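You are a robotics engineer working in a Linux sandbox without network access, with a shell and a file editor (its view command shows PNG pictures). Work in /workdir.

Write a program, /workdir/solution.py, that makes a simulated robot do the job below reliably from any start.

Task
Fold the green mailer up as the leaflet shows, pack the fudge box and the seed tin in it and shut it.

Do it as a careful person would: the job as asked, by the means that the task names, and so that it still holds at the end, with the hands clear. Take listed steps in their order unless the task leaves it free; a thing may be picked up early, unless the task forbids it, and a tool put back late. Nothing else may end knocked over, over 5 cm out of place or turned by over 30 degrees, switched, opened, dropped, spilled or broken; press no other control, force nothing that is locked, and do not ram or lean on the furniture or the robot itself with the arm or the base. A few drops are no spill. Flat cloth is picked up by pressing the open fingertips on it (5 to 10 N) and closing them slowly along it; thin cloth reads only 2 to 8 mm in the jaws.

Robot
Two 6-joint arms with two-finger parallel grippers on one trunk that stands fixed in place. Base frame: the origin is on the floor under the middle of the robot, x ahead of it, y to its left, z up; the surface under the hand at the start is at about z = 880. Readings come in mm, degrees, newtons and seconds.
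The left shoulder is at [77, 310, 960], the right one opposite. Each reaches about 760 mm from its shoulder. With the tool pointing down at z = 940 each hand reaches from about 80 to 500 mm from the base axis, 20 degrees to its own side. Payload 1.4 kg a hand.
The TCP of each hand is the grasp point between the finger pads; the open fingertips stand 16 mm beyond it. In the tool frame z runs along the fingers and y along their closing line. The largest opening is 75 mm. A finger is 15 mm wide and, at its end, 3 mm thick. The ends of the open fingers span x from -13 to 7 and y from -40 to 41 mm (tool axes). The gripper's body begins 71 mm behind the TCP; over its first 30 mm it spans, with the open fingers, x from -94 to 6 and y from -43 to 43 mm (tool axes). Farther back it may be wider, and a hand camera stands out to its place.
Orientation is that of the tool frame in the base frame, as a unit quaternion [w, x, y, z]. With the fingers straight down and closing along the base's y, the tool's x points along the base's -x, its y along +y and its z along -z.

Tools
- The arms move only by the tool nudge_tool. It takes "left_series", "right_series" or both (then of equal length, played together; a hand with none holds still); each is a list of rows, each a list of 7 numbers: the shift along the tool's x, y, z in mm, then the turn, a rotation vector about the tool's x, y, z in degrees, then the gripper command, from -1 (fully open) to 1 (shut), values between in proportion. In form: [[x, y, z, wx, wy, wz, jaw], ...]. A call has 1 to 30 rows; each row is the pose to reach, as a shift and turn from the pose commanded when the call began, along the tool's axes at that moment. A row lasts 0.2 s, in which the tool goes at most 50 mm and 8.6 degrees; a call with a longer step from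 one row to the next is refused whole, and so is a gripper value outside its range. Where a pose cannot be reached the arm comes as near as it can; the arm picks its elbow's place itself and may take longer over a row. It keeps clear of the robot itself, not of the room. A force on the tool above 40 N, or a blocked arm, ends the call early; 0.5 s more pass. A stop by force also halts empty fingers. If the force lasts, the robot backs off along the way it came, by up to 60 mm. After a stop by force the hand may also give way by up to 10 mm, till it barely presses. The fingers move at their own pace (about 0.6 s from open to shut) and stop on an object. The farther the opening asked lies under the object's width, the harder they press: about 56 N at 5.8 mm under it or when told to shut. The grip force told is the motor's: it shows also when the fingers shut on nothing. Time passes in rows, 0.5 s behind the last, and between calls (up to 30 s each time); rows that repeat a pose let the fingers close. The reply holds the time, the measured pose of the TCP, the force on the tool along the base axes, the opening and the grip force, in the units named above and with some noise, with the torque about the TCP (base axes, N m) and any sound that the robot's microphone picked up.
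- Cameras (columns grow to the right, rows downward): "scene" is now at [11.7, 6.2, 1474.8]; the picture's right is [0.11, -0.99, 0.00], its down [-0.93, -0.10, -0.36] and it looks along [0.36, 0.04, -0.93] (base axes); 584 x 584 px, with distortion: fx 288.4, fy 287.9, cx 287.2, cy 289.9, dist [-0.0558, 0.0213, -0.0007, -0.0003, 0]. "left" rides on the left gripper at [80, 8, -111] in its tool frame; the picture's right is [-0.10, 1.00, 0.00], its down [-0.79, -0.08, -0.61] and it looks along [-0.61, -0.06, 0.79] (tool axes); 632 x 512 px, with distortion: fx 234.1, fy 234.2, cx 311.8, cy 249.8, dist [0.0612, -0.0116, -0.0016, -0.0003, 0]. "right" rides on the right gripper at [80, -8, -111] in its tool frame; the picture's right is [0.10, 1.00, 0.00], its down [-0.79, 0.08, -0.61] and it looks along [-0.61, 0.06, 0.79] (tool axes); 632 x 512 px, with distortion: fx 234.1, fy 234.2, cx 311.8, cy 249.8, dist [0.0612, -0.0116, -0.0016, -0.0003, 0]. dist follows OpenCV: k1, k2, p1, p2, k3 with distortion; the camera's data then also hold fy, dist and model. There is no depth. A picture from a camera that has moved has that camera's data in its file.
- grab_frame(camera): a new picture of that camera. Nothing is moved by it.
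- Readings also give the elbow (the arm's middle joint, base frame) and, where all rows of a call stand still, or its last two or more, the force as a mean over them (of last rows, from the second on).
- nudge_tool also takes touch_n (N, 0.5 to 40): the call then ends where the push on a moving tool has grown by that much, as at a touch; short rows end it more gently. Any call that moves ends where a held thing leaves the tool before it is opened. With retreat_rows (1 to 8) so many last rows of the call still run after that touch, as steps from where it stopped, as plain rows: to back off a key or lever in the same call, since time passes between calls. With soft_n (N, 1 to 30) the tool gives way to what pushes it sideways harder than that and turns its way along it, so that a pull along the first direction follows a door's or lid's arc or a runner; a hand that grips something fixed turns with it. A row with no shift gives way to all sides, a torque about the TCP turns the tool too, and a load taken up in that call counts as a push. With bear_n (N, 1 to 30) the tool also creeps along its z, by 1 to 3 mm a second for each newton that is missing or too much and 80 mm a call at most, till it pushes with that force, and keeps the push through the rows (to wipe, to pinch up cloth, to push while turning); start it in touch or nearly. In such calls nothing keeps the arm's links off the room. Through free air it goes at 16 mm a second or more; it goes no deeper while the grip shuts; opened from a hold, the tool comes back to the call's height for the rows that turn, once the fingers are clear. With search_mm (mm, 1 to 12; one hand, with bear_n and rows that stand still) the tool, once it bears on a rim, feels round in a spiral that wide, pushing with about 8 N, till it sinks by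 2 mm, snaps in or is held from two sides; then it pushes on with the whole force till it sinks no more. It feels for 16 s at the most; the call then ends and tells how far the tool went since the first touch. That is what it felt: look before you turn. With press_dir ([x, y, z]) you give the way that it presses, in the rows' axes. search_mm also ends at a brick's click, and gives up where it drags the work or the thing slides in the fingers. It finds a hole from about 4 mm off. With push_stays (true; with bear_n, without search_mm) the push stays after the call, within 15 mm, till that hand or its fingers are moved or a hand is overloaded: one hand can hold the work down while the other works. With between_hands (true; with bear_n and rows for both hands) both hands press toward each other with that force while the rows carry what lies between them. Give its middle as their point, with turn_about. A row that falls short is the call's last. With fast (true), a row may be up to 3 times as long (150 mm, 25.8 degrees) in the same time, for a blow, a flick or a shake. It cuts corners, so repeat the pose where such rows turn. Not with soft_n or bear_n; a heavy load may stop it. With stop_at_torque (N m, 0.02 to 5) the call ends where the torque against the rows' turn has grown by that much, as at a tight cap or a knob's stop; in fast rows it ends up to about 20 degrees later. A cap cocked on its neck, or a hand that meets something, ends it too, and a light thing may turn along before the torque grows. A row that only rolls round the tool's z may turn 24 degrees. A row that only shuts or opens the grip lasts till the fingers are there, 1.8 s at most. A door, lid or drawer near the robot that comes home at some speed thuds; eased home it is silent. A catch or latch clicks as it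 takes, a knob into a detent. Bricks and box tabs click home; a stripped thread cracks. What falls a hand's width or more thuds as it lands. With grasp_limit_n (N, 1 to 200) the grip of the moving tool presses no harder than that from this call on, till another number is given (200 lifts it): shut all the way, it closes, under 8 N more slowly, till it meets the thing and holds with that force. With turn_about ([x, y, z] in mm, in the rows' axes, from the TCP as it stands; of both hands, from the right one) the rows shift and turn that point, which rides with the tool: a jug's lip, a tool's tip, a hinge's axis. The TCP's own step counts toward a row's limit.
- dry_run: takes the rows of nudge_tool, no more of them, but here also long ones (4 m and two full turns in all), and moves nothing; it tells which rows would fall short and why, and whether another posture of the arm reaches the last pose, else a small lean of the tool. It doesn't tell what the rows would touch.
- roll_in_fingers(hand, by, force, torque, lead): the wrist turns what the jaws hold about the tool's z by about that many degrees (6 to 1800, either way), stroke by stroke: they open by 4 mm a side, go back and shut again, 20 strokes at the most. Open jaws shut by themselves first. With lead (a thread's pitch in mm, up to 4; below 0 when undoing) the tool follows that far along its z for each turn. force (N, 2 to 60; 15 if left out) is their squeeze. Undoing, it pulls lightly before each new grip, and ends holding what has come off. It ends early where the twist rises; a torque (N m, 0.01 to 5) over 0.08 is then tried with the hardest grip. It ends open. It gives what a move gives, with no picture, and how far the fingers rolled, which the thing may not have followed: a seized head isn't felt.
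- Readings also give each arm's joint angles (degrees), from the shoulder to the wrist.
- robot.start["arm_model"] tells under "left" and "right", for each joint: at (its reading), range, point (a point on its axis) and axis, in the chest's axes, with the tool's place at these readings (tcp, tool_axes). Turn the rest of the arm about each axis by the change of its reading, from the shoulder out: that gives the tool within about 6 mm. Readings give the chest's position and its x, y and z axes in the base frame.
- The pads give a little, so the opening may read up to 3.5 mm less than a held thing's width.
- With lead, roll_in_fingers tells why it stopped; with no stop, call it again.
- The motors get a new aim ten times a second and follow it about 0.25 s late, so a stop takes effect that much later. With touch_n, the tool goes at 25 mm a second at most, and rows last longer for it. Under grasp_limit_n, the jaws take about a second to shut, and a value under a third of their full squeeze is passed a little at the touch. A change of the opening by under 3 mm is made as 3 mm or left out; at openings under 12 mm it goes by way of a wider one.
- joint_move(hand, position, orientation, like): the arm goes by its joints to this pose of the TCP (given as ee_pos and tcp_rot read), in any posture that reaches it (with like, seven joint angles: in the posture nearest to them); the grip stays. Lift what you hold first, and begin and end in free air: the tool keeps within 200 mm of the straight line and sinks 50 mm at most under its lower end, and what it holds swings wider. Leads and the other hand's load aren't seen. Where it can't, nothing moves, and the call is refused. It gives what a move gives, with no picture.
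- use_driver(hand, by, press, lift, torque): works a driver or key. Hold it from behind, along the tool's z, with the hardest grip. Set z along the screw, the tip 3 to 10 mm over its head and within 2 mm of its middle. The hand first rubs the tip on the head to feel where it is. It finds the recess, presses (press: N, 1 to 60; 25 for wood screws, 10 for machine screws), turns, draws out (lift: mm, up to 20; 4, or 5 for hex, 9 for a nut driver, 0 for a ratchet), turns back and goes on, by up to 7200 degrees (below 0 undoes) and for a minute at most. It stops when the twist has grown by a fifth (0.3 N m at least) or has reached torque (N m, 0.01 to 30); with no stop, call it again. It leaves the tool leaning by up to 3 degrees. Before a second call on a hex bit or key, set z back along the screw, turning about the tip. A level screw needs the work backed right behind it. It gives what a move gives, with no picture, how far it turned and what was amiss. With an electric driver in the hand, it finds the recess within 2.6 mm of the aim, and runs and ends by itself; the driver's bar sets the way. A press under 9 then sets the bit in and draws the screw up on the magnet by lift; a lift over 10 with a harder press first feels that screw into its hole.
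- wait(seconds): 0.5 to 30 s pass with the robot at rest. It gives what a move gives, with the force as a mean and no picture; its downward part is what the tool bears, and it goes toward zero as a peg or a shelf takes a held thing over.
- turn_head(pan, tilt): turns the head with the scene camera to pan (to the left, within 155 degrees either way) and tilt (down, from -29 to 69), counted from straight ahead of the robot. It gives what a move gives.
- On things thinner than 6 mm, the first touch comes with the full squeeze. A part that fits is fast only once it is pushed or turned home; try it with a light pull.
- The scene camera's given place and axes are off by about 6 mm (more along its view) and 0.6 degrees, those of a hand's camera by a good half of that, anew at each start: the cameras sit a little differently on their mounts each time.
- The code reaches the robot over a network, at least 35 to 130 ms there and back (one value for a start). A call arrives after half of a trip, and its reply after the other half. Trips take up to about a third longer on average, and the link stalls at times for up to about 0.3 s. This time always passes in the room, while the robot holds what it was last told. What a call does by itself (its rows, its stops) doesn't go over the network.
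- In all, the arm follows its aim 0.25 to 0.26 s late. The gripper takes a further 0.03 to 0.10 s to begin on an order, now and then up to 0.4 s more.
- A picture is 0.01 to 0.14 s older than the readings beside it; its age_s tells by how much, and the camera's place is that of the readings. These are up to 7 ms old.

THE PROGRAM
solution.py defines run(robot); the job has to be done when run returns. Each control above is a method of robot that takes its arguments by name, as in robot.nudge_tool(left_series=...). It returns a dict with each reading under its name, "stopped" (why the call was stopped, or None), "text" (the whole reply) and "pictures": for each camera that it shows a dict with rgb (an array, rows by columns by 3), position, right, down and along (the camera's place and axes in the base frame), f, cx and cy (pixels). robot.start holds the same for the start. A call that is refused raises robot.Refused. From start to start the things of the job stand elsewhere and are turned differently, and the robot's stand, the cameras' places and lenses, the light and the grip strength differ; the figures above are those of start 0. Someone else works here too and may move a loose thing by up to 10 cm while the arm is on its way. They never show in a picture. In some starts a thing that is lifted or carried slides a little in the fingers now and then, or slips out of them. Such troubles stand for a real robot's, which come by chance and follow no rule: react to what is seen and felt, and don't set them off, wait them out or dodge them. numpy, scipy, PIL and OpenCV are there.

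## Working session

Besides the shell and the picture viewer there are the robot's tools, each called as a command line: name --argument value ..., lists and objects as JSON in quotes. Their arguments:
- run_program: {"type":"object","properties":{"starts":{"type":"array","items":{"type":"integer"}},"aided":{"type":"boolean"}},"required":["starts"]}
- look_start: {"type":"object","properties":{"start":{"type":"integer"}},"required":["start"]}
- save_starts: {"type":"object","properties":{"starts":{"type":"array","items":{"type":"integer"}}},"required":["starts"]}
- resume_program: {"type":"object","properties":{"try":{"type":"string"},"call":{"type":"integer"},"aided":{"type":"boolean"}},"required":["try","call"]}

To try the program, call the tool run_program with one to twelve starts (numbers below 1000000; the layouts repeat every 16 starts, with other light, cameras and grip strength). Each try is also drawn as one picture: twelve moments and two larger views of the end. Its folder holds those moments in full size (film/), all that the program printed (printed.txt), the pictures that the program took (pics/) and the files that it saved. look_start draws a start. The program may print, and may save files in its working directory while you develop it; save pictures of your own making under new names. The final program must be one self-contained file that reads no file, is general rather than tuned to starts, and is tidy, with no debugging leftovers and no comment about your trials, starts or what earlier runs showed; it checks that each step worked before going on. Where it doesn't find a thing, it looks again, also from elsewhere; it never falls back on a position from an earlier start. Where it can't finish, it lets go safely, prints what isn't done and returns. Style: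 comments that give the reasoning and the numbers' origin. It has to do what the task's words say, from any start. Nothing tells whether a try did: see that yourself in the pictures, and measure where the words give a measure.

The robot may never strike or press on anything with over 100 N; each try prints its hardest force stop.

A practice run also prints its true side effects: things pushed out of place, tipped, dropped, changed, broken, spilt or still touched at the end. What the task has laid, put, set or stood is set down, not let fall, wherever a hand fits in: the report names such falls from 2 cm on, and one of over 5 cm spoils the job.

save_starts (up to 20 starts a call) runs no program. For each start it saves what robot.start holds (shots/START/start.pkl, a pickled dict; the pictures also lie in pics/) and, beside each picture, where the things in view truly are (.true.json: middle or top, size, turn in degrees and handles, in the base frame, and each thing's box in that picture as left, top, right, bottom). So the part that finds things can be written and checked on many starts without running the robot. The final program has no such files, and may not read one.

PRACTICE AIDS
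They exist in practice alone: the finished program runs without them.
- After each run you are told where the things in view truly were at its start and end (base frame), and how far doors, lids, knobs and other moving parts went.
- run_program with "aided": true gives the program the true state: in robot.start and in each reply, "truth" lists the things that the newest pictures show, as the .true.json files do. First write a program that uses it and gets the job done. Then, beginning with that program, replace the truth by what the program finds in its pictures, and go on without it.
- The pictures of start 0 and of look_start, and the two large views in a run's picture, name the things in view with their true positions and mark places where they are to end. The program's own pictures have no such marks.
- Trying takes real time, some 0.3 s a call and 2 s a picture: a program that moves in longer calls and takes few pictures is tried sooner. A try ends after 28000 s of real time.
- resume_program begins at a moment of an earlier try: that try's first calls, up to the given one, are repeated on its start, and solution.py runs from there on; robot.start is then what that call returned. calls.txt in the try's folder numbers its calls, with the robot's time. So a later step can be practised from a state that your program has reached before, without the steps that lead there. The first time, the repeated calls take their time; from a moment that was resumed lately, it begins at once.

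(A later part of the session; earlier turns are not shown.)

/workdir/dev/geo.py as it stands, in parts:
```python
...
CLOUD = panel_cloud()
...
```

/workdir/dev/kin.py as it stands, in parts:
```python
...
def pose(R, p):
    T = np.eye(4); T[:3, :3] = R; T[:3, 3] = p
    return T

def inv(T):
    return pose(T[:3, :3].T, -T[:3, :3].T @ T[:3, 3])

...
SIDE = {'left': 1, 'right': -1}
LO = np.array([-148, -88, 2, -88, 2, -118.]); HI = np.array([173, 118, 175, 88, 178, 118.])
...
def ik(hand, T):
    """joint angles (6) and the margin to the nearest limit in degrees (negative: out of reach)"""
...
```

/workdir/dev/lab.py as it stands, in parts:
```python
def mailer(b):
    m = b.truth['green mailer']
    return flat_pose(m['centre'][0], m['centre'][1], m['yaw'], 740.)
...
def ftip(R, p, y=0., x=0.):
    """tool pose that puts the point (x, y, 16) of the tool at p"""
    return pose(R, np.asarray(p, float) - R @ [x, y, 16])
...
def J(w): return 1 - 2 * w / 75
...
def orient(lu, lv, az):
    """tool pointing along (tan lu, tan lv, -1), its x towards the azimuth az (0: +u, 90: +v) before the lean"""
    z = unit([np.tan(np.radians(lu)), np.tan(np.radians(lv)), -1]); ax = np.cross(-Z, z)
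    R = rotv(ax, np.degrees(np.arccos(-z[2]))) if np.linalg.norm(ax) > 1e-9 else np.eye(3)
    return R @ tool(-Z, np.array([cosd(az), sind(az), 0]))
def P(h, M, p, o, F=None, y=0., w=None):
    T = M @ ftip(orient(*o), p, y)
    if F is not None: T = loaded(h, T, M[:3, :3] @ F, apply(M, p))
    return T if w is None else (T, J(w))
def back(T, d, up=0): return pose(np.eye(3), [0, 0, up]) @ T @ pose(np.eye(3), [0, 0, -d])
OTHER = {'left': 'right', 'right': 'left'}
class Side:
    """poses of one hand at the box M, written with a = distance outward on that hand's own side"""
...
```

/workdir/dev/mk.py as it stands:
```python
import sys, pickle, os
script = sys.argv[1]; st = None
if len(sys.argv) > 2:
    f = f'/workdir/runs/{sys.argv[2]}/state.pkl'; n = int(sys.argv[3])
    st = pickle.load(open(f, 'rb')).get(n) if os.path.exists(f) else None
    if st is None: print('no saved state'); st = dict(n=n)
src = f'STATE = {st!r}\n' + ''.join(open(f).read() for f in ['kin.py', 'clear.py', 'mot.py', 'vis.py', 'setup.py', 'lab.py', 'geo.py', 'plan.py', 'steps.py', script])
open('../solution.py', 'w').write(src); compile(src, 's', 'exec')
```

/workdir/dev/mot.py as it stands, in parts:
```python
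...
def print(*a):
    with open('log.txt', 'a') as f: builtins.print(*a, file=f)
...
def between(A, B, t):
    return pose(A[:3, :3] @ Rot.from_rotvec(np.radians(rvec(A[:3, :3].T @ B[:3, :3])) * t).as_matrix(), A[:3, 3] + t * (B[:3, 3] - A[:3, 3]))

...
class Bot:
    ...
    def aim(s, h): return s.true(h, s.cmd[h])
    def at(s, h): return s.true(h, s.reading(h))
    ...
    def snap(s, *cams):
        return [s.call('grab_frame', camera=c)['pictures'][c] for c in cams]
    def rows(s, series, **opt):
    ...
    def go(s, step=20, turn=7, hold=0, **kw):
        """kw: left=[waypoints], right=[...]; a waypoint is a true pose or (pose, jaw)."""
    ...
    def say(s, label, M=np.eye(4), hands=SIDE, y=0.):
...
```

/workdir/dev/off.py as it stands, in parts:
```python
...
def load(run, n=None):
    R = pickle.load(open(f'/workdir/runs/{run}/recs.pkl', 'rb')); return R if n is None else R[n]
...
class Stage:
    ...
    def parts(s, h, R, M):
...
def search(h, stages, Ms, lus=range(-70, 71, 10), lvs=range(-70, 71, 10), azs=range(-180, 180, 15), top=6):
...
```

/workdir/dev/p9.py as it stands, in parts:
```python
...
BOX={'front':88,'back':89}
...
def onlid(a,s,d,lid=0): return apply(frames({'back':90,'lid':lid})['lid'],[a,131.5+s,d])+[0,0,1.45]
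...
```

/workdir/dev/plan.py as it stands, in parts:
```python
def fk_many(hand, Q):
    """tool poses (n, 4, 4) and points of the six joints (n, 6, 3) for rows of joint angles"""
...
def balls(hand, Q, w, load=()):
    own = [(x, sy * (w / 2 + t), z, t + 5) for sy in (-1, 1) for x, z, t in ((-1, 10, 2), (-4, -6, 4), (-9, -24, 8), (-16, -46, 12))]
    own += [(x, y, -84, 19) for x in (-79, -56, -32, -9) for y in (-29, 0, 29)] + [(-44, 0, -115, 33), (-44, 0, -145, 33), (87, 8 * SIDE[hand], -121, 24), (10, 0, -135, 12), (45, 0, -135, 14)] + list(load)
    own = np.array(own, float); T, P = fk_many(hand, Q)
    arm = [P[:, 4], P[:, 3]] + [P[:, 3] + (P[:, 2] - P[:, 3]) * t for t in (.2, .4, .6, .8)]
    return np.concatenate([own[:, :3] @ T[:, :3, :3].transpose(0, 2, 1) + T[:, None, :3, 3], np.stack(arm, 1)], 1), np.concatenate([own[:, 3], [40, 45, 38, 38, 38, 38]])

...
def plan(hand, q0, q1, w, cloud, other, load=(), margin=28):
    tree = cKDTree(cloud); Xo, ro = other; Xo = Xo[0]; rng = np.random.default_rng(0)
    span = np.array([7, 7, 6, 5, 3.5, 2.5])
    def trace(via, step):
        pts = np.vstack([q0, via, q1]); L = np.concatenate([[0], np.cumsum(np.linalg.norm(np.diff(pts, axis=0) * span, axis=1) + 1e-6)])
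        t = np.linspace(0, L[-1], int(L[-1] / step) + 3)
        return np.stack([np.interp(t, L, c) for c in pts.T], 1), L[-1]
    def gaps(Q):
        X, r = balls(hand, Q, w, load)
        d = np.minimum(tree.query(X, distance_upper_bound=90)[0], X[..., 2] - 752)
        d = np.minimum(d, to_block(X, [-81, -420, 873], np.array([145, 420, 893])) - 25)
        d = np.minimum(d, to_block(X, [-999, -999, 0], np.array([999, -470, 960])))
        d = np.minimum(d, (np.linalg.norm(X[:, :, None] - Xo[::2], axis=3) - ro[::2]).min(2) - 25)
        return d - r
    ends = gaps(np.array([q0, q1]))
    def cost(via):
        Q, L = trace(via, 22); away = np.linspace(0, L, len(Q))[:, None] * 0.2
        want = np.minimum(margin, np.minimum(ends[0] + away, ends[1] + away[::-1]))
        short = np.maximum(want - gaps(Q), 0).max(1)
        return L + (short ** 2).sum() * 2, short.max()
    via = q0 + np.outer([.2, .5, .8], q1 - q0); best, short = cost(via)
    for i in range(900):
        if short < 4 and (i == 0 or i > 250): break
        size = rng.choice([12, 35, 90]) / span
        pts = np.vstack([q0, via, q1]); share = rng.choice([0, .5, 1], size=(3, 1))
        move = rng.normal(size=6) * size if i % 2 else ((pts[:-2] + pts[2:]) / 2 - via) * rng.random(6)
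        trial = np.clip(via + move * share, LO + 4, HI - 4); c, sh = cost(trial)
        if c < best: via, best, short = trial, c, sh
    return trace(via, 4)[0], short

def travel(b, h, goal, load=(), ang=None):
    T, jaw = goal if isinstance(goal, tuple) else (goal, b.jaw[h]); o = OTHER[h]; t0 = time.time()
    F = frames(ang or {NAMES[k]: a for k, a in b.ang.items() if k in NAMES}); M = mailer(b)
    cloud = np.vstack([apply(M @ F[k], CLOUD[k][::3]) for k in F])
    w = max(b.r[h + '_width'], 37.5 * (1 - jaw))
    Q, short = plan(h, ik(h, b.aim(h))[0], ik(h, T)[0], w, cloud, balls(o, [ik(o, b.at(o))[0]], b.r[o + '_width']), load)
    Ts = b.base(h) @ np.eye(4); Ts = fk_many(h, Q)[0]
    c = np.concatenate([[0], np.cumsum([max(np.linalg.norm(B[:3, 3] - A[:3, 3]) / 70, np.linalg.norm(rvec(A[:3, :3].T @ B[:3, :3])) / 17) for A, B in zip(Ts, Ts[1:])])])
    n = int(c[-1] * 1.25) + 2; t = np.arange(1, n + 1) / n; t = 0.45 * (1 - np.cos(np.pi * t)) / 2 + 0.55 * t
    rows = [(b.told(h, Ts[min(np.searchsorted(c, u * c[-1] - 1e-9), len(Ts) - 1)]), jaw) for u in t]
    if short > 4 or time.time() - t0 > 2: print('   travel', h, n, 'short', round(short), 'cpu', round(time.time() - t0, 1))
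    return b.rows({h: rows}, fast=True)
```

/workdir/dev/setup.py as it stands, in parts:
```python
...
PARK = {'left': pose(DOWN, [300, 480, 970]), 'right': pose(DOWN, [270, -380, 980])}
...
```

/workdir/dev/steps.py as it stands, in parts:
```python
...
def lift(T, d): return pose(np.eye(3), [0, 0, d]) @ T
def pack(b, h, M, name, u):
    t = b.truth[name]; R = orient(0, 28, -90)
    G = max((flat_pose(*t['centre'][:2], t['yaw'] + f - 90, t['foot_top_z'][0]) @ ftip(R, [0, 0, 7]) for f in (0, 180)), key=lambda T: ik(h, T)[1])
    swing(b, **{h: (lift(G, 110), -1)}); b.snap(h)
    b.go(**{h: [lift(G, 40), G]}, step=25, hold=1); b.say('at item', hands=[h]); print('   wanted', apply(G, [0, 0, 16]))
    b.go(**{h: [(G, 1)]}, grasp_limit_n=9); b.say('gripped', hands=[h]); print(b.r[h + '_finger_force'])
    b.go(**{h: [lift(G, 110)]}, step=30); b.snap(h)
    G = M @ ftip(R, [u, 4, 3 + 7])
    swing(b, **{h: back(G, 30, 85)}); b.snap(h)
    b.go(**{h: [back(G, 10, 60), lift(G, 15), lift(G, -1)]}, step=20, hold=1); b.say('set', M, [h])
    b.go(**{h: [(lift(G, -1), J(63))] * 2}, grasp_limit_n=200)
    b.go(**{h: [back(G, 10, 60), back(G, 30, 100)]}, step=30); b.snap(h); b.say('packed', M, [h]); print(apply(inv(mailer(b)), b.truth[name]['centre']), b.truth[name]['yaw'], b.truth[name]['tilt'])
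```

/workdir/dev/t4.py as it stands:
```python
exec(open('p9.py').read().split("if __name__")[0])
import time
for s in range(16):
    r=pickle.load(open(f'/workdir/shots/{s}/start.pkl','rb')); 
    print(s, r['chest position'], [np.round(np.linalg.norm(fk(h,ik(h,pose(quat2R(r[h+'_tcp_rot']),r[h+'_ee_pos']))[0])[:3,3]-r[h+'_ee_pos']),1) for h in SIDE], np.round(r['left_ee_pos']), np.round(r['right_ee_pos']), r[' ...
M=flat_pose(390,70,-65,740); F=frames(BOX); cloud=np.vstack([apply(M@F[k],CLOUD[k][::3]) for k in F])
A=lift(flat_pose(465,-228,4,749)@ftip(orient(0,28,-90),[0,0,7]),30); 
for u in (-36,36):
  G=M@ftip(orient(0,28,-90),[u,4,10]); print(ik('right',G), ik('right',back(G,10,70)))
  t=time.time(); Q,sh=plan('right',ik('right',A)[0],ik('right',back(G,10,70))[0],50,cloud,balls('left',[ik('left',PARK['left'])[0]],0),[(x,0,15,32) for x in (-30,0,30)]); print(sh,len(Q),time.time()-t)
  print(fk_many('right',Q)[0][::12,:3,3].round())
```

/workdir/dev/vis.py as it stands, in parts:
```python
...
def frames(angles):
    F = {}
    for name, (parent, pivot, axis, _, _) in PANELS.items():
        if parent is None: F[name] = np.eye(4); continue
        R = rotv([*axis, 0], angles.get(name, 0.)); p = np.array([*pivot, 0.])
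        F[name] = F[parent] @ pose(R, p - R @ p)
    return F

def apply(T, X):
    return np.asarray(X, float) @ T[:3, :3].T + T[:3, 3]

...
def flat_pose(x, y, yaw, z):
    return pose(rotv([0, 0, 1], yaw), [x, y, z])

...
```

```bash
cd /workdir/dev; python3 - <<'E'
s=open('steps.py').read()
s=s[:s.index('def pack(')]+'''def pack(b, h, M, name, u):
    t = b.truth[name]; R = orient(0, 28, -90); load = [(x, 0, 12 - 0.5 * x, 32) for x in (-30, 0, 30)]
    G = max((flat_pose(*t['centre'][:2], t['yaw'] + f - 90, t['foot_top_z'][0]) @ ftip(R, [0, 0, 5]) for f in (0, 180)), key=lambda T: ik(h, T)[1])
    travel(b, h, (back(G, 40, 30), -1)); b.snap(h)
    b.go(**{h: [lift(G, 25), G]}, step=25, hold=1); b.say('at item', hands=[h]); print('   wanted', apply(G, [0, 0, 16]))
    b.go(**{h: [(G, 1)]}, grasp_limit_n=9); b.say('gripped', hands=[h]); print(b.r[h + '_finger_force'])
    b.go(**{h: [lift(G, 60)]}, step=30); b.snap(h)
    G = M @ ftip(R, [u, 2, 3 + 6])
    travel(b, h, lift(G, 75), load); b.snap(h)
    b.go(**{h: [lift(G, 15), lift(G, -1)]}, step=20, hold=1); b.say('set', M, [h])
    b.go(**{h: [(lift(G, -1), J(63))] * 2}, grasp_limit_n=200)
    b.go(**{h: [back(G, 20, 50)]}, step=30); b.snap(h); b.say('packed', M, [h]); print(apply(inv(mailer(b)), b.truth[name]['centre']), b.truth[name]['yaw'], b.truth[name]['tilt'])
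'''
open('steps.py','w').write(s)
E
cat > e30.py <<'E'

def run(robot):
    b = Bot(robot); M = mailer(b); A = b.at('left'); B = b.at('right')
    b.go(left=[back(A, 30), M @ pose(np.eye(3), [0, -40, 0]) @ inv(M) @ back(A, 70)], step=20); b.say('left out', M)
    travel(b, 'left', PARK['left']); M = mailer(b); N = flat_pose(385, 55, -90, 740); B = N @ inv(M) @ B
    b.go(right=[lift(B, 3), B], step=15, hold=1); b.say('moved', N)
    b.go(right=[(B, J(35))] * 3 + [back(B, 45)], step=20); b.say('right out', N)
    travel(b, 'right', PARK['right']); b.snap('scene'); b.say('parked', N, []); M = mailer(b)
    pack(b, 'right', M, 'fudge box', -34)
    pack(b, 'right', mailer(b), 'seed tin', 38)
    travel(b, 'right', PARK['right']); b.snap('scene'); b.say('parked', M, [])
E
python3 mk.py e30.py 035_start0 242
```

```text
(no output)
```

resume_program --try "035_start0" --call 242 --aided true

```text
start 0: the program ran to its end; ended at 404 s after 32 calls; force stops 0; side effects: none; picture: runs/037_start0/film.png
truly, at the start (base frame, mm): green mailer middle [352.0, 92.0, 741.0], turned -76.0 degrees; fudge box middle [465.0, -228.0, 759.0], turned 94.0 degrees; green mailer inside top [356.0, 93.0, 743.0], turned -76.0 degrees; seed tin middle [565.0, -226.0, 758.0], turned 87.0 degrees; coffee bean beaker middle [390.0, -600.0, 920.0], turned 90.0 degrees; sponge middle [535.0, -505.0, 896.0]; green mailer left inner wall middle [299.0, 298.0, 741.0], turned to 0.0 degrees (shut 90.0, open 0.0); green mailer left wall top middle [308.0, 263.0, 741.0], turned to 0.0 degrees (shut 90.0, open 0.0); green mailer left outer wall middle [317.0, 229.0, 741.0], turned to 0.0 degrees (shut 90.0, open 0.0); green mailer left back ear middle [413.0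, 247.0, 741.0], turned to 0.0 degrees (shut 90.0, open 0.0); green mailer left front ear middle [224.0, 198.0, 741.0], turned to -0.0 degrees (shut 90.0, open 0.0); green mailer left lid wing middle [513.0, 259.0, 741.0], turned to 0.0 degrees (shut 90.0, open 0.0); gift board middle [515.0, -227.0, 744.0], turned 91.0 degrees
truly, at the end (base frame, mm): green mailer middle [279.0, 53.0, 741.0], turned -99.0 degrees; fudge box middle [422.0, 96.0, 750.0], turned -4.0 degrees; green mailer inside top [283.0, 52.0, 743.0], turned -99.0 degrees; seed tin middle [428.0, 25.0, 749.0], turned -89.0 degrees; coffee bean beaker middle [390.0, -600.0, 920.0], turned 90.0 degrees; sponge middle [535.0, -505.0, 896.0]; green mailer right lid wing middle [274.0, -69.0, 849.0], turned to -12.7 degrees (shut 90.0, open 0.0); green mailer left lid wing middle [292.0, 149.0, 825.0], turned to 88.9 degrees (shut 90.0, open 0.0); green mailer left wall top middle [296.0, 156.0, 807.0], turned to 79.8 degrees (shut 90.0, open 0.0); gift board middle [515.0, -227.0, 744.0], turned 91.0 degrees; green mailer right wall top middle [262.0, -51.0, 806.0], turned to 91.8 degrees (shut 90.0, open 0.0); green mailer left outer wall middle [297.0, 160.0, 774.0], turned to 89.7 degrees (shut 90.0, open 0.0); green mailer left front ear middle [260.0, 162.0, 772.0], turned to 89.6 degrees (shut 90.0, open 0.0); green mailer left inner wall middle [295.0, 153.0, 776.0], turned to 99.5 degrees (shut 90.0, open 0.0); green mailer right back ear middle [298.0, -57.0, 772.0], turned to 89.6 degrees (shut 90.0, open 0.0); green mailer right outer wall middle [261.0, -54.0, 774.0], turned to 89.6 degrees (shut 90.0, open 0.0)
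truly, parts that move: green mailer left inner wall turns from 90 (shut) to 0 (open) degrees: 0 at the start, 0 to 99.6 on the way, 99.5 at the end; green mailer left wall top turns from 90 (shut) to 0 (open) degrees: 0 at the start, 0 to 79.8 on the way, 79.8 at the end; green mailer left outer wall turns from 90 (shut) to 0 (open) degrees: 0 at the start, 0 to 89.7 on the way, 89.7 at the end; green mailer left back ear turns from 90 (shut) to 0 (open) degrees: 0 at the start, 0 to 89.6 on the way, 89.6 at the end; green mailer left front ear turns from 90 (shut) to 0 (open) degrees: -0 at the start, -0 to 89.6 on the way, 89.6 at the end; green mailer left lid wing turns from 90 (shut) to 0 (open) degrees: 0 at the start, 0 to 89.4 on the way, 88.9 at the end; green mailer right front ear turns from 90 (shut) to 0 (open) degrees: 89.9 at the start, 89.6 to 89.9 on the way, 89.6 at the end; green mailer right inner wall turns from 90 (shut) to 0 (open) degrees: 97.9 at the start, 87.6 to 98.7 on the way, 87.6 at the end
```

```bash
/workdir/dev/lg
```

```text
/workdir/runs/037_start0
   near l 6 rack/wing L:1@0
[243 352.2] left out l:[-96.7 -76.8  88. ] d[-1.7 -0.4  2.3] F[-1  3  0] w30.3 r:[102.8 -18.8  22. ] d[-1.1 -1.9 -2.5] F[1 3 4] w8.7 M[396, 103, 741] -94.0 0 FW=88.0 LFE=89.6 LIW=99.6 LLW=89.4 LOW=89.7 LWT=79.6 RBE=89.9 RFE=89.9 RIW=98.1 ROW=90.4 RWT=82.3
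[245 356.0] moved l:[-426.   -87.6  211.4] d[1.  2.6 2.6] F[ 2 -3 -1] w30.3 r:[103.4 -18.   22.3] d[ 3.5 -0.7 -0.4] F[-1  1  1] w8.7 M[385, 58, 742] -91.0 0 BW=89.2 FW=88.5 LFE=89.6 LIW=99.6 LWT=79.7 L=-2.8 RBE=89.9 RFE=89.9 RIW=98.7 ROW=90.3 RWT=81.7
[246 358.0] right out l:[-426.1  -87.6  211.4] d[1.1 2.6 2.6] F[ 1 -2 -1] w30.3 r:[106.7 -30.3  64.8] d[-1.5  2.6  1.2] F[ 0  1 -2] w34.7 M[385, 58, 741] -91.0 0 BW=89.2 FW=89.0 LIW=99.6 LWT=79.7 RBE=89.6 RFE=89.6 RIW=97.9 ROW=89.6 RWT=81.4
[248 360.8] parked M[385, 58, 741] -91.0 0 LBE=89.6 LFE=89.6 LIW=99.6 LLW=88.9 LOW=89.7 LWT=79.7 RFE=89.6 RWT=81.4
[251 365.0] at item r:[ 462.7 -231.9  756.6] d[ 2.3  3.9 -2.6] F[ 0 -1  2] w74.6 M[385, 58, 741] -91.0 0 BW=89.2 FW=89.0 LLW=88.9 RBE=89.6 RIW=97.9 ROW=89.6 RWT=81.4
   wanted [ 465. -228.  754.]
[252 367.6] gripped r:[ 462.2 -230.7  755.1] d[ 2.8  2.7 -1.1] F[-5  0  0] w49.1 M[385, 58, 741] -91.0 0 BW=89.2 FW=89.0 LLW=88.9 RBE=89.6 RIW=97.9 ROW=89.6 RWT=81.4
7.8
   travel right 24 short 48 cpu 1.5
   near r 24 rack/flap:-4@21
   near r 5 body/flap:-19@0 mount/flap:-8@1 wrist/flap:-40@1 rack/lid:-12@2 mount/lid:-9@2 wrist4/flap:-29@4 body/lid:-3@4 camera/front:2@3
[257 377.4] set r:[-36.4  37.9  40.3] d[  2.4 -35.9 -32.3] F[11  1 30] w49.1 M[325, 79, 772] -98.0 28 BW=90.8 FW=90.2 LFE=89.6 LIW=99.5 LLW=88.9 LOW=89.7 LWT=79.7 L=80.4 RBE=89.6 RIW=89.4 RWT=90.0 TF=-107.6
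   near r 2 camera/flap:-8@1 mount/flap:-10@1
   near r 3 mount/flap:3@0
[260 379.9] packed r:[-32.8  -4.6  75.1] d[-1.2 -2.7  1.6] F[ 0 -1 -1] w63.2 M[299, 76, 745] -94.0 3 BW=90.4 FW=90.7 LFE=89.6 LIW=99.5 LLW=88.9 LOW=89.7 LWT=79.7 L=43.7 RBE=89.6 RIW=88.0 RWT=91.3 TF=-91.0
[-28.5 121.3  10. ] -4.0 0
   travel right 12 short 9 cpu 1.3
[263 385.8] at item r:[ 562.6 -230.2  757.2] d[ 2.4  4.2 -3.2] F[-2 -1  2] w75.0 M[298, 76, 741] -94.0 0 LFE=89.6 LIW=99.5 LLW=88.9 LOW=89.7 LWT=79.7 RBE=89.6 RIW=88.0 RLW=-10.0 ROW=89.6 RWT=91.3
   wanted [ 565. -226.  754.]
[264 388.9] gripped r:[ 563.2 -230.2  755.7] d[ 1.8  4.2 -1.7] F[-6  0  1] w51.7 M[298, 76, 741] -94.0 0 LFE=89.6 LIW=99.5 LLW=88.9 LOW=89.7 LWT=79.7 RBE=89.6 RIW=88.0 RLW=-10.0 ROW=89.6 RWT=91.3
11.6
   travel right 23 short 36 cpu 1.7
   gaps arm/plate/joint [320.  -1.  14.]
   near r 23 rack/flap:-8@22 body/flap:-1@22
   gaps arm/plate/joint [329.  -9.  53.]
   near r 5 mount/flap:-7@2 rack/lid:0@4
   >> ["right hand out of reach, approached as far as the arm can: row 2 (row 2: the arm would meet the robot's body; short by 5.0 mm and 0.0 degrees)"]
[269 398.6] set r:[37.9  7.8 62.6] d[0. 0. 0.] F[ 1 -6 27] w51.9 M[282, 69, 741] -98.0 0 BW=90.8 FW=90.7 LIW=99.5 LLW=89.0 LWT=79.8 L=89.2 RBE=89.6 RIW=87.6 RLW=-28.8 ROW=89.5 RWT=91.8 TF=-56.7
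   gaps arm/plate/joint [336.  -5.  55.]
   near r 4 camera/flap:-2@0 mount/flap:-6@3
   >> ["right hand out of reach, approached as far as the arm can: row 1 (row 1: the arm would meet the robot's body; short by 18.0 mm and 1.0 degrees)"]
   gaps arm/plate/joint [323. -12.  50.]
[272 400.7] packed r:[36.5 -2.5 67.4] d[ 1.5 -4.9  9.2] F[-4  2  5] w62.7 M[275, 64, 741] -100.0 0 BW=90.7 FW=90.7 LIW=99.5 LLW=89.0 LWT=79.8 L=89.3 RBE=89.6 RIW=87.6 RLW=-28.8 ROW=89.5 RWT=91.8 TF=-56.7
[25.4 28.8 78. ] -7.0 0
   gaps arm/plate/joint [339.  12.  11.]
[274 403.4] parked M[279, 53, 741] -99.0 0 LFE=89.6 LIW=99.5 LLW=88.9 LOW=89.7 LWT=79.8 RBE=89.6 RLW=-12.7 ROW=89.6 RWT=91.8
```

```bash
cd /workdir/dev; cat > t6.py <<'E'
exec(open('p9.py').read().split("if __name__")[0])
import time
R=load('037_start0'); r=R[254]; M=flat_pose(385,58,-91,740); F=frames({**BOX,'wing L':89}); cloud=np.vstack([apply(M@F[k],CLOUD[k][::3]) for k in F])
G=M@ftip(orient(0,28,-90),[-34,2,9]); q0=ik('right',at(r,'right'))[0]; q1=ik('right',lift(G,75))[0]; print(q0,q1)
ld=[(x, 0, 12 - 0.5 * x, 32) for x in (-30, 0, 30)]
Q,sh=plan('right',q0,q1,50,cloud,balls('left',[ik('left',at(r,'left'))[0]],30),ld); print(sh,len(Q))
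X,rr=balls('right',Q[::10],50,ld); d=cKDTree(cloud).query(X)[0]-rr
print(np.c_[fk_many('right',Q)[0][::10,:3,3],d.min(1),d.argmin(1)].round())
E
python3 t6.py
```

```text
[  3.5  36.4  91.7  52.4  62.5 -90. ] [ 54.4  48.1  69.4  45.7 112.7  52. ]
48.637135108629316 211
[[ 461. -238.  827.   85.   25.]
 [ 491. -241.  838.   91.   10.]
 [ 520. -242.  855.   89.   10.]
 [ 548. -242.  877.   97.   10.]
 [ 574. -239.  902.  114.   10.]
 [ 597. -234.  932.  137.   10.]
 [ 610. -225.  957.  147.    7.]
 [ 616. -210.  977.  153.    7.]
 [ 621. -195.  998.  154.   19.]
 [ 625. -177. 1020.  140.   22.]
 [ 629. -160. 1043.  120.   22.]
 [ 629. -138. 1065.   90.   22.]
 [ 627. -111. 1084.   64.   22.]
 [ 623.  -85. 1105.   58.   22.]
 [ 617.  -59. 1127.   72.   22.]
 [ 610.  -36. 1150.   96.   22.]
 [ 589.    4. 1094.   49.   22.]
 [ 560.   37. 1036.   25.   22.]
 [ 522.   63.  980.   15.   17.]
 [ 479.   81.  928.  -28.   27.]
 [ 431.   91.  880.  -17.   26.]
 [ 380.   92.  838.    1.   25.]]
```

```bash
cd /workdir/dev; python3 - <<'E'
s=open('plan.py').read()
a=s.index("    via = q0 + np.outer"); z=s.index("    return trace(via, 4)")
s=s[:a]+'''    via = q0 + np.outer([.2, .5, .8], q1 - q0); best, short = cost(via); A, B = fk_many(hand, [q0, q1])[0]
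    for i in range(1200):
        if short < 4 and (i == 0 or i > 330): break
        if i % 400 < 120:
            stations = np.sort(rng.choice([0, .25, .5, .75, 1], 3)); offsets = rng.uniform([-130, -60, 0], [40, 60, 150]) * rng.random((3, 1))
            trial = np.array([ik(hand, pose(np.eye(3), d) @ between(A, B, t))[0] for t, d in zip(stations, offsets)])
        else:
            pts = np.vstack([q0, via, q1])
            move = rng.normal(size=6) * rng.choice([12, 35, 90]) / span if i % 2 else ((pts[:-2] + pts[2:]) / 2 - via) * rng.random(6)
            trial = via + move * rng.choice([0, .5, 1], size=(3, 1))
        trial = np.clip(trial, LO + 4, HI - 4); c, sh = cost(trial)
        if c < best: via, best, short = trial, c, sh
'''+s[z:]
s=s.replace("    return b.rows({h: rows}, fast=True)","    if short > 18: raise ValueError('no way')\n    return b.rows({h: rows}, fast=True)")
open('plan.py','w').write(s)
E
time python3 t6.py; python3 t4.py | tail -14; python3 - <<'E'
s=open('/workdir/dev/e30.py').read().split('\n')
open('/workdir/dev/e31.py','w').write('\n'.join(s[:2]+['    b = Bot(robot); M = mailer(b)']+s[-4:]))
E
cat e31.py; python3 mk.py e31.py 037_start0 248
```

```text
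[  3.5  36.4  91.7  52.4  62.5 -90. ] [ 54.4  48.1  69.4  45.7 112.7  52. ]
1.2293955019739542 188
[[ 461. -238.  827.   85.   25.]
 [ 446. -221.  831.   69.   25.]
 [ 429. -205.  835.   56.   25.]
 [ 412. -190.  840.   46.   25.]
 [ 395. -175.  844.   39.    9.]
 [ 382. -157.  852.   33.    8.]
 [ 372. -138.  862.   33.   25.]
 [ 361. -118.  871.   30.   25.]
 [ 349.  -98.  881.   29.   25.]
 [ 343.  -77.  888.   31.   25.]
 [ 343.  -54.  893.   31.    8.]
 [ 342.  -31.  898.   29.    8.]
 [ 340.   -6.  903.   34.    8.]
 [ 336.   20.  909.   44.    8.]
 [ 334.   44.  912.   50.   25.]
 [ 345.   55.  898.   38.   25.]
 [ 356.   66.  883.   27.   25.]
 [ 366.   76.  867.   16.   25.]
 [ 374.   86.  850.    7.   25.]]
 [ 365.   91.  870.]]
(array([46.2, 44.9, 95.1, 13.6, 99.8, 18.9]), np.float64(73.11605575878662)) (array([46.4, 35.4, 91.3, 27. , 99.9, 19.1]), np.float64(61.037756640221374))
1.5949573019986722 126 0.6222920417785645
[[ 466. -235.  800.]
 [ 464. -215.  813.]
 [ 462. -192.  828.]
 [ 458. -168.  842.]
 [ 452. -141.  857.]
 [ 445. -113.  873.]
 [ 432.  -77.  880.]
 [ 416.  -42.  888.]
 [ 398.   -6.  896.]
 [ 390.   19.  888.]
 [ 396.   30.  856.]]

def run(robot):
    b = Bot(robot); M = mailer(b)
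    pack(b, 'right', M, 'fudge box', -34)
    pack(b, 'right', mailer(b), 'seed tin', 38)
    travel(b, 'right', PARK['right']); b.snap('scene'); b.say('parked', M, [])
real	0m1.443s
user	0m1.588s
sys	0m0.060s
```

resume_program --try "037_start0" --call 248 --aided true

```text
start 0: the program ran to its end; ended at 398 s after 26 calls; force stops 0; side effects: none; picture: runs/038_start0/film.png
truly, at the start (base frame, mm): green mailer middle [352.0, 92.0, 741.0], turned -76.0 degrees; fudge box middle [465.0, -228.0, 759.0], turned 94.0 degrees; green mailer inside top [356.0, 93.0, 743.0], turned -76.0 degrees; seed tin middle [565.0, -226.0, 758.0], turned 87.0 degrees; coffee bean beaker middle [390.0, -600.0, 920.0], turned 90.0 degrees; sponge middle [535.0, -505.0, 896.0]; green mailer left inner wall middle [299.0, 298.0, 741.0], turned to 0.0 degrees (shut 90.0, open 0.0); green mailer left wall top middle [308.0, 263.0, 741.0], turned to 0.0 degrees (shut 90.0, open 0.0); green mailer left outer wall middle [317.0, 229.0, 741.0], turned to 0.0 degrees (shut 90.0, open 0.0); green mailer left back ear middle [413.0, 247.0, 741.0], turned to 0.0 degrees (shut 90.0, open 0.0); green mailer left front ear middle [224.0, 198.0, 741.0], turned to -0.0 degrees (shut 90.0, open 0.0); green mailer left lid wing middle [513.0, 259.0, 741.0], turned to 0.0 degrees (shut 90.0, open 0.0); gift board middle [515.0, -227.0, 744.0], turned 91.0 degrees
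truly, at the end (base frame, mm): green mailer middle [385.0, 58.0, 741.0], turned -91.0 degrees; fudge box middle [387.0, 89.0, 753.0], turned -2.0 degrees; green mailer inside top [389.0, 58.0, 743.0], turned -91.0 degrees; seed tin middle [388.0, 19.0, 752.0], turned -1.0 degrees; coffee bean beaker middle [390.0, -600.0, 920.0], turned 90.0 degrees; sponge middle [535.0, -505.0, 896.0]; green mailer left lid wing middle [433.0, 155.0, 874.0], turned to 88.9 degrees (shut 90.0, open 0.0); green mailer left wall top middle [387.0, 164.0, 807.0], turned to 79.7 degrees (shut 90.0, open 0.0); green mailer left front ear middle [350.0, 164.0, 773.0], turned to 89.6 degrees (shut 90.0, open 0.0); green mailer left outer wall middle [387.0, 167.0, 774.0], turned to 89.7 degrees (shut 90.0, open 0.0); gift board middle [515.0, -227.0, 744.0], turned 91.0 degrees; green mailer right lid wing middle [453.0, -64.0, 873.0], turned to 1.1 degrees (shut 90.0, open 0.0); green mailer left inner wall middle [387.0, 160.0, 776.0], turned to 99.6 degrees (shut 90.0, open 0.0); green mailer left back ear middle [424.0, 163.0, 773.0], turned to 89.6 degrees (shut 90.0, open 0.0); green mailer right wall top middle [383.0, -47.0, 807.0], turned to 81.4 degrees (shut 90.0, open 0.0); green mailer right outer wall middle [383.0, -50.0, 774.0], turned to 89.6 degrees (shut 90.0, open 0.0)
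truly, parts that move: green mailer left inner wall turns from 90 (shut) to 0 (open) degrees: 0 at the start, 0 to 99.6 on the way, 99.6 at the end; green mailer left wall top turns from 90 (shut) to 0 (open) degrees: 0 at the start, 0 to 79.7 on the way, 79.7 at the end; green mailer left outer wall turns from 90 (shut) to 0 (open) degrees: 0 at the start, 0 to 89.7 on the way, 89.7 at the end; green mailer left back ear turns from 90 (shut) to 0 (open) degrees: 0 at the start, 0 to 89.6 on the way, 89.6 at the end; green mailer left front ear turns from 90 (shut) to 0 (open) degrees: -0 at the start, -0 to 89.6 on the way, 89.6 at the end; green mailer left lid wing turns from 90 (shut) to 0 (open) degrees: 0 at the start, 0 to 89.4 on the way, 88.9 at the end; green mailer right front ear turns from 90 (shut) to 0 (open) degrees: 89.9 at the start, 89.6 to 89.9 on the way, 89.6 at the end; green mailer right inner wall turns from 90 (shut) to 0 (open) degrees: 97.9 at the start, 97.9 to 98.7 on the way, 97.9 at the end
```

```bash
/workdir/dev/lg
```

```text
/workdir/runs/038_start0
[251 365.1] at item r:[ 461.7 -231.4  755.9] d[ 3.3  3.4 -1.9] F[0 0 1] w74.6 M[385, 58, 741] -91.0 0 BW=89.2 FW=89.0 LLW=88.9 RBE=89.6 RIW=97.9 ROW=89.6 RWT=81.4
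   wanted [ 465. -228.  754.]
[252 367.7] gripped r:[ 462.7 -230.3  755.5] d[ 2.3  2.3 -1.5] F[-2  0  1] w49.1 M[385, 58, 741] -91.0 0 BW=89.2 FW=89.0 LLW=88.9 RBE=89.6 RIW=97.9 ROW=89.6 RWT=81.4
8.1
[257 374.3] set r:[-31.2  -0.4   8.5] d[-2.8  2.4 -0.5] F[1 0 4] w49.1 M[385, 58, 741] -91.0 0 BW=89.2 FW=89.0 LFE=89.6 LIW=99.6 LLW=88.9 LOW=89.7 LWT=79.7 RBE=89.6 RIW=97.9 ROW=89.6 RWT=81.4
[260 377.6] packed r:[-32.5  -7.5  73.6] d[-1.5  0.1  3.1] F[-1  0 -3] w63.1 M[385, 58, 741] -91.0 0 BW=89.2 FW=89.1 LFE=89.6 LIW=99.6 LLW=88.9 LOW=89.7 LWT=79.7 RBE=89.6 RIW=97.9 ROW=89.6 RWT=81.4
[-31.    1.5  13. ] -2.0 0
[263 382.7] at item r:[ 562.5 -230.8  756.9] d[ 2.5  4.8 -2.9] F[3 0 1] w75.0 M[385, 58, 741] -91.0 0 BW=89.2 LLW=88.9 LWT=79.7 RBE=89.6 RIW=97.9 ROW=89.6 RWT=81.4
   wanted [ 565. -226.  754.]
[264 385.8] gripped r:[ 563.4 -230.1  756.6] d[ 1.6  4.1 -2.6] F[-2  0  2] w51.7 M[385, 58, 741] -91.0 0 BW=89.2 LLW=88.9 LWT=79.7 RBE=89.6 RIW=97.9 ROW=89.6 RWT=81.4
11.3
[269 392.0] set r:[39.7  1.1  8.9] d[-1.7  0.9 -0.9] F[ 1 -1  5] w51.7 M[385, 58, 741] -91.0 0 BW=89.2 FW=89.1 LFE=89.6 LIW=99.6 LOW=89.7 LWT=79.7 RBE=89.6 RFE=89.6 RIW=97.9 ROW=89.6 RWT=81.4
[272 394.9] packed r:[38.9 -8.4 74.4] d[-0.9  1.   2.2] F[-1  1 -2] w62.7 M[385, 58, 741] -91.0 0 BW=89.2 FW=89.1 LFE=89.6 LIW=99.6 LWT=79.7 RBE=89.6 RFE=89.6 RIW=97.9 ROW=89.6 RWT=81.4
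[38.9  3.7 12. ] -1.0 0
[274 398.2] parked M[385, 58, 741] -91.0 0 LFE=89.6 LIW=99.6 LLW=88.9 LOW=89.7 LWT=79.7 RFE=89.6 ROW=89.6 RWT=81.4
```

```bash
cd /workdir/dev; cat > p12.py <<'E'
exec(open('p9.py').read().split("if __name__")[0])
Ms=[flat_pose(385,55,-90,740),flat_pose(400,80,-90,740)]
rf=ftip(orient(-75,30,-10),onlid(68,62,0)); res=[]
Fl=lambda f: pose(np.eye(3),[0,0,1.45])@frames({'back':89,'flap':f})['flap']
for lu in range(40,86,5):
  for az in (0,180):
    for d in (35,):
      A=inv(Fl(0))@ftip(orient(lu,0,az),apply(Fl(0),[-66,261.5+d,0])); worst={}
      for f in (0,30,60,90,120,145):
        T=Fl(f)@A; st=Stage(apply(T,[0,0,16]),{**BOX,'wing R':178,'flap':f},('flap',),w=5.,other=rf)
        for M in Ms:
          for k,v in st.parts('left',T[:3,:3],M).items():
            if v<worst.get(k,(99,))[0]: worst[k]=(int(v),f)
      print(lu,az,d,{k:v for k,v in worst.items() if v[0]<30})
E
python3 p12.py
```

```text
40 0 35 {'joint': (-190, 145)}
40 180 35 {'joint': (-191, 145)}
45 0 35 {'joint': (-187, 145)}
45 180 35 {'joint': (-190, 145)}
50 0 35 {'joint': (-184, 145)}
50 180 35 {'joint': (-190, 145)}
55 0 35 {'joint': (-181, 145)}
55 180 35 {'joint': (-189, 145)}
60 0 35 {'joint': (-179, 145), np.str_('rack'): (27, 90)}
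60 180 35 {'joint': (-188, 145)}
65 0 35 {'joint': (-177, 145), np.str_('rack'): (20, 90), 'finger': (27, 90)}
65 180 35 {'joint': (-188, 145)}
70 0 35 {'joint': (-176, 145), np.str_('rack'): (14, 90), 'finger': (21, 90)}
70 180 35 {'joint': (-188, 145)}
75 0 35 {'joint': (-179, 145), np.str_('rack'): (10, 90), 'finger': (14, 90)}
75 180 35 {'joint': (-191, 145)}
80 0 35 {'joint': (-188, 145), np.str_('rack'): (5, 90), 'finger': (9, 90)}
80 180 35 {'joint': (-202, 145)}
85 0 35 {'joint': (-221, 145), np.str_('rack'): (1, 90), 'finger': (5, 90)}
85 180 35 {'joint': (-226, 120)}
```

```bash
cd /workdir/dev; cat >> steps.py <<'E'
def onlid(a, s, d, lid=0): return apply(frames({'back': 89, 'lid': lid})['lid'], [-a, 131.5 + s, d]) * [-1, 1, 1] + [0, 0, 1.45]
def onflap(a, lid, flap, d, off): return apply(frames({'back': 89, 'lid': lid, 'flap': flap})['flap'], [a, 261.5 + d, -off]) + [0, 0, 1.45]
def pinch_flap(b, h, M):
    H = Side(h, M); G = H(onflap(60, 0, 0, 25, 0), (50, 0, 0))
    travel(b, h, (back(G, 60), J(50))); b.go(**{h: [G, (G, 1)]}, step=25, hold=2); b.say('flap pinched', M, [h])
FORK = {'right': (75, 30, 190), 'left': (55, 10, 0)}
def fork(b, h, M):
    H = Side(h, M); o = FORK[h]; G = lambda a, d, w=62: H(onlid(a, 62, d), o, w=w)
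    travel(b, h, G(175, -48))
    b.go(**{h: [G(140, -48), G(130, -10), G(100, 8)]}, step=18); b.say('wing 90', M, [h])
    b.go(**{h: [G(68, 8)]}, step=12); b.say('wing 135', M, [h])
    b.go(**{h: [G(68, 2, 0)]}, hold=3); b.say('wing flat', M, [h])
E
cat > e32.py <<'E'

def run(robot):
    b = Bot(robot); M = mailer(b); L = Side('left', M); R = Side('right', M)
    pinch_flap(b, 'left', M); fork(b, 'right', M); b.snap('scene')
    A = b.aim('left'); b.go(left=[(A, J(40))] * 2 + [back(A, 55)], step=25); b.say('flap free', M)
    M = mailer(b); L = Side('left', M); o = (55, 10, 0)
    travel(b, 'left', (L(onflap(45, 0, -25, 42, 7), o), 1))
    b.go(left=[L(onflap(45, 0, f, 42, 7), o) for f in range(0, 146, 18)], step=16, hold=3); b.say('flap', M); b.snap('scene')
    b.go(left=[L(onflap(45, 0, f, 42, 7), o) for f in (120, 95, 70)] + [L(onflap(90, 0, 50, 42, 7), o)], step=16, hold=3); b.say('flap off', M); b.snap('scene')
    B = b.aim('right'); b.go(right=[(B, J(62))] * 3 + [R(onlid(110, 62, 8), FORK['right']), R(onlid(150, 62, 0), FORK['right'])], step=16, hold=2); b.say('wing off', M)
    b.snap('scene'); b.say('seen', M, [])
E
python3 mk.py e32.py 038_start0 274
```

```text
(no output)
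```

resume_program --try "038_start0" --call 274 --aided true

```text
start 0: the program ran to its end; ended at 424 s after 15 calls; force stops 0; side effects: none; picture: runs/039_start0/film.png
truly, at the start (base frame, mm): green mailer middle [352.0, 92.0, 741.0], turned -76.0 degrees; fudge box middle [465.0, -228.0, 759.0], turned 94.0 degrees; green mailer inside top [356.0, 93.0, 743.0], turned -76.0 degrees; seed tin middle [565.0, -226.0, 758.0], turned 87.0 degrees; coffee bean beaker middle [390.0, -600.0, 920.0], turned 90.0 degrees; sponge middle [535.0, -505.0, 896.0]; green mailer left inner wall middle [299.0, 298.0, 741.0], turned to 0.0 degrees (shut 90.0, open 0.0); green mailer left wall top middle [308.0, 263.0, 741.0], turned to 0.0 degrees (shut 90.0, open 0.0); green mailer left outer wall middle [317.0, 229.0, 741.0], turned to 0.0 degrees (shut 90.0, open 0.0); green mailer left back ear middle [413.0, 247.0, 741.0], turned to 0.0 degrees (shut 90.0, open 0.0); green mailer left front ear middle [224.0, 198.0, 741.0], turned to -0.0 degrees (shut 90.0, open 0.0); green mailer left lid wing middle [513.0, 259.0, 741.0], turned to 0.0 degrees (shut 90.0, open 0.0); gift board middle [515.0, -227.0, 744.0], turned 91.0 degrees
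truly, at the end (base frame, mm): green mailer middle [398.0, 75.0, 741.0], turned -103.0 degrees; fudge box middle [405.0, 104.0, 753.0], turned -13.0 degrees; green mailer inside top [402.0, 74.0, 743.0], turned -103.0 degrees; seed tin middle [394.0, 35.0, 752.0], turned -13.0 degrees; green mailer right lid wing middle [423.0, -24.0, 874.0], turned to 103.1 degrees (shut 90.0, open 0.0); green mailer tuck flap middle [444.0, 65.0, 951.0], turned to 61.5 degrees (shut 90.0, open 0.0); green mailer left lid wing middle [464.0, 160.0, 874.0], turned to 89.0 degrees (shut 90.0, open 0.0); green mailer right wall top middle [375.0, -27.0, 807.0], turned to 81.5 degrees (shut 90.0, open 0.0); green mailer right back ear middle [411.0, -35.0, 773.0], turned to 89.6 degrees (shut 90.0, open 0.0); green mailer right outer wall middle [374.0, -31.0, 774.0], turned to 89.6 degrees (shut 90.0, open 0.0); green mailer right inner wall middle [375.0, -24.0, 775.0], turned to 97.8 degrees (shut 90.0, open 0.0); green mailer lid middle [466.0, 60.0, 871.0], turned to -1.1 degrees (shut 90.0, open 0.0); green mailer left wall top middle [421.0, 178.0, 807.0], turned to 79.8 degrees (shut 90.0, open 0.0); gift board middle [515.0, -227.0, 744.0], turned 91.0 degrees; green mailer back wall middle [463.0, 60.0, 774.0], turned to 89.1 degrees (shut 90.0, open 0.0); green mailer left inner wall middle [421.0, 174.0, 776.0], turned to 99.5 degrees (shut 90.0, open 0.0)
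truly, parts that move: green mailer left inner wall turns from 90 (shut) to 0 (open) degrees: 0 at the start, 0 to 99.6 on the way, 99.5 at the end; green mailer left wall top turns from 90 (shut) to 0 (open) degrees: 0 at the start, 0 to 79.8 on the way, 79.8 at the end; green mailer left outer wall turns from 90 (shut) to 0 (open) degrees: 0 at the start, 0 to 89.7 on the way, 89.7 at the end; green mailer left back ear turns from 90 (shut) to 0 (open) degrees: 0 at the start, 0 to 89.6 on the way, 89.6 at the end; green mailer left front ear turns from 90 (shut) to 0 (open) degrees: -0 at the start, -0 to -0 on the way, -0 at the end; green mailer left lid wing turns from 90 (shut) to 0 (open) degrees: 0 at the start, 0 to 93.6 on the way, 89 at the end; green mailer right lid wing turns from 90 (shut) to 0 (open) degrees: 1.1 at the start, 1.1 to 172 on the way, 103.1 at the end; green mailer right wall top turns from 90 (shut) to 0 (open) degrees: 81.4 at the start, 81.4 to 81.5 on the way, 81.5 at the end
```

```bash
cd /workdir/dev; sed -i 's#| cut -c1-300#| sed -E "s/ [LR](BE|FE|OW)=(89|90)\\.[0-9]//g; s/ [LR]IW=(9[7-9]|100)\\.[0-9]//g; s/ [LR]WT=(79|8[0-2])\\.[0-9]//g" | cut -c1-300#' lg; ./lg
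```

```text
/workdir/runs/039_start0
[276 403.4] flap pinched l:[-60.4  68.8 218.7] d[0.4 1.6 2.7] F[ 1 -1  0] w2.0 M[385, 58, 742] -91.0 0 BW=89.4 FW=89.2 LLW=88.9
[278 407.9] wing 90 r:[106.   68.  126.8] d[-6.  -7.3  1.8] F[ 3  6 -2] w63.2 M[382, 62, 742] -92.0 0 BW=89.9 LLW=88.9 RLW=83.1
[279 409.1] wing 135 r:[ 71.7  59.1 126. ] d[-3.7  1.6  2.6] F[ 3 -4  1] w63.6 M[381, 62, 742] -92.0 0 BW=89.9 FW=89.3 LLW=88.9 RLW=130.8
[280 410.5] wing flat r:[ 70.6  60.7 126.7] d[-2.6  6.   1.7] F[ 6 -3 -1] w6.5 M[382, 65, 742] -94.0 0 BW=90.4 FW=89.4 LLW=88.9 RLW=172.0 TF=2.1
[282 412.4] flap free l:[-102.2   70.2  256.1] d[0.1 0.1 0.6] F[ 2 -6 -1] w40.3 r:[ 69.3  60.9 126.8] d[-1.3  5.8  1.7] F[ 1 -3  0] w4.9 M[389, 75, 742] -101.0 0 BW=90.0 FW=89.4 LLW=88.9 RLW=172.0
[284 417.1] flap l:[-42.3  36.4 183.3] d[ -2.7   2.7 -16.2] F[-3 -6 10] w0.0 r:[ 77.8  77.1 125.7] d[-5.  -0.2  2.8] F[5 0 1] w4.9 M[391, 74, 752] -104.0 9 BW=89.1 LLW=93.6 L=7.7 RLW=172.0 TF=115.2
[286 420.2] flap off l:[-89.6  42.9 229.8] d[-0.4 -0.1 -0.6] F[ 1 -6  0] w0.0 r:[ 76.   74.4 126.5] d[-3.2  2.4  2. ] F[ 1 -1  0] w4.9 M[397, 75, 742] -104.0 0 BW=89.0 FW=89.4 LLW=89.0 RLW=172.0 TF=61.6
[288 423.5] wing off l:[-89.7  43.  229.8] d[-0.3 -0.2 -0.6] F[ 3 -3 -1] w0.0 r:[155.3  92.9 128.3] d[-2.   0.2  0.1] F[-1  1 -2] w61.5 M[398, 75, 741] -103.0 0 BW=89.1 LLW=89.0 RLW=103.1 TF=61.5
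[289 423.5] seen M[398, 75, 741] -103.0 0 BW=89.1 LLW=89.0 RLW=103.1 TF=61.5
```

```bash
cd /workdir/dev; cat > p13.py <<'E'
exec(open('off.py').read()); exec(open('steps.py').read())
BOX={'front':88,'back':89}
for c in 'LR': BOX.update({'front ear '+c:90,'back ear '+c:90,'outer '+c:90,'top '+c:82,'inner '+c:98})
Ms=[flat_pose(385,55,-90,740),flat_pose(400,80,-90,740)]; Wg={'wing L':92,'wing R':92}
for h in SIDE:
  s=-SIDE[h]; o=OTHER[h]
  print('backstop',h); r=search(h,[Stage([s*65,72,40],{**BOX,**Wg,'flap':70,'lid':l},('back',)) for l in (0,70)],Ms,[-s*x for x in range(30,71,10)],range(-40,1,10),range(-180,180,20),top=3)
  B=ftip(orient(*r[0][1:]),[s*65,72,40])
  print('push',o); search(o,[Stage(onflap(s*55,l,f,38,5),{**BOX,**Wg,'flap':f,'lid':l},('flap',),other=B) for l,f in ((0,65),(30,75),(55,100),(70,108))]+[Stage([s*40,-45,70],{**BOX,'wing L':90,'wing R':90,'flap':90,'lid':90},('lid','flap','front'),other=B)],Ms,range(-60,61,10),range(0,61,10),range(-180,180,20),top=4)
for l,f in ((0,61),(15,65),(30,72),(42,82),(52,95),(58,104),(64,108),(70,108),(74,104)): print(l,f,onflap(0,l,f,38,1.5),onflap(0,l,f,60,0))
E
python3 p13.py
```

```text
backstop left
(13, 50, -20, -80) joint:16@0 finger:12@1
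(13, 50, -20, -100) joint:16@0 rack:18@0 finger:13@0
(12, 50, -20, -120) joint:18@0 rack:13@0 finger:11@1
push right
(15, -30, 40, 0) finger:15@3 plate:14@3
(15, -30, 30, 0) finger:15@3
(15, -30, 30, -20) finger:14@3
(15, -40, 40, 0) finger:14@3 plate:16@3
backstop right
(13, -50, -20, -100) joint:14@0 finger:12@1
(12, -50, -20, -60) joint:12@0 rack:13@0 finger:11@1
(12, -60, -30, -20) camera:19@0 finger:12@1
push left
(17, 0, 30, -180) finger:16@3 arm:18@4
(16, 20, 30, -180) finger:15@3
(16, 10, 30, -160) finger:15@3
(16, 10, 30, -180) finger:16@3
0 61 [  0.   37.7 216.7] [  0.   17.9 226.4]
15 65 [  0.   -0.8 201.3] [  0.  -22.7 204. ]
30 72 [  0.  -33.  174.4] [  0.  -54.3 168.7]
42 82 [  0.  -50.3 145.1] [  0.  -68.  131.9]
52 95 [  0.  -55.9 117.6] [  0.  -66.9  98.5]
58 104 [  0.  -55.2 101.8] [  0.  -60.9  80.5]
64 108 [  0.  -55.6  88.2] [  0.  -57.6  66.2]
70 108 [  0.  -57.2  75.2] [  0.  -56.9  53.1]
74 104 [  0.  -60.2  66.6] [  0.  -59.8  44.5]
```

```bash
cd /workdir/dev; cat > e33.py <<'E'

def run(robot):
    b = Bot(robot); M = mailer(b); o = (10, 30, 180); ob = (-50, -20, -100)
    S = P('right', M, [65, 71, 40], ob)
    travel(b, 'right', (P('right', M, [100, 90, 70], ob), 1)); b.go(right=[P('right', M, [65, 82, 40], ob), S]); b.say('backstop', M, ['right'])
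    G = lambda l, f, off=4, F=0: P('left', M, onflap(45, l, f, 38, off), o, F * (onflap(0, l, f, 0, 0) - onflap(0, l, f, 0, 1)))
    travel(b, 'left', (G(0, 61, 30), 1))
    for l, f, F in ((0, 61, 0), (30, 72, 1), (52, 95, 3), (60, 106, 4), (68, 108, 4), (73, 104, 3)):
        b.go(left=[G(l, f, 4, F)] if l != 30 else [G(15, 65), G(l, f, 4, F)], right=[P('right', M, [65, 71, 40], ob, [0, -F * .8, 0])], step=12); b.say(f'close {l} {f}', M)
        if l in (52, 68): b.snap('scene'); b.say('seen', M, [])
E
python3 mk.py e33.py 039_start0 289
```

```text
(no output)
```

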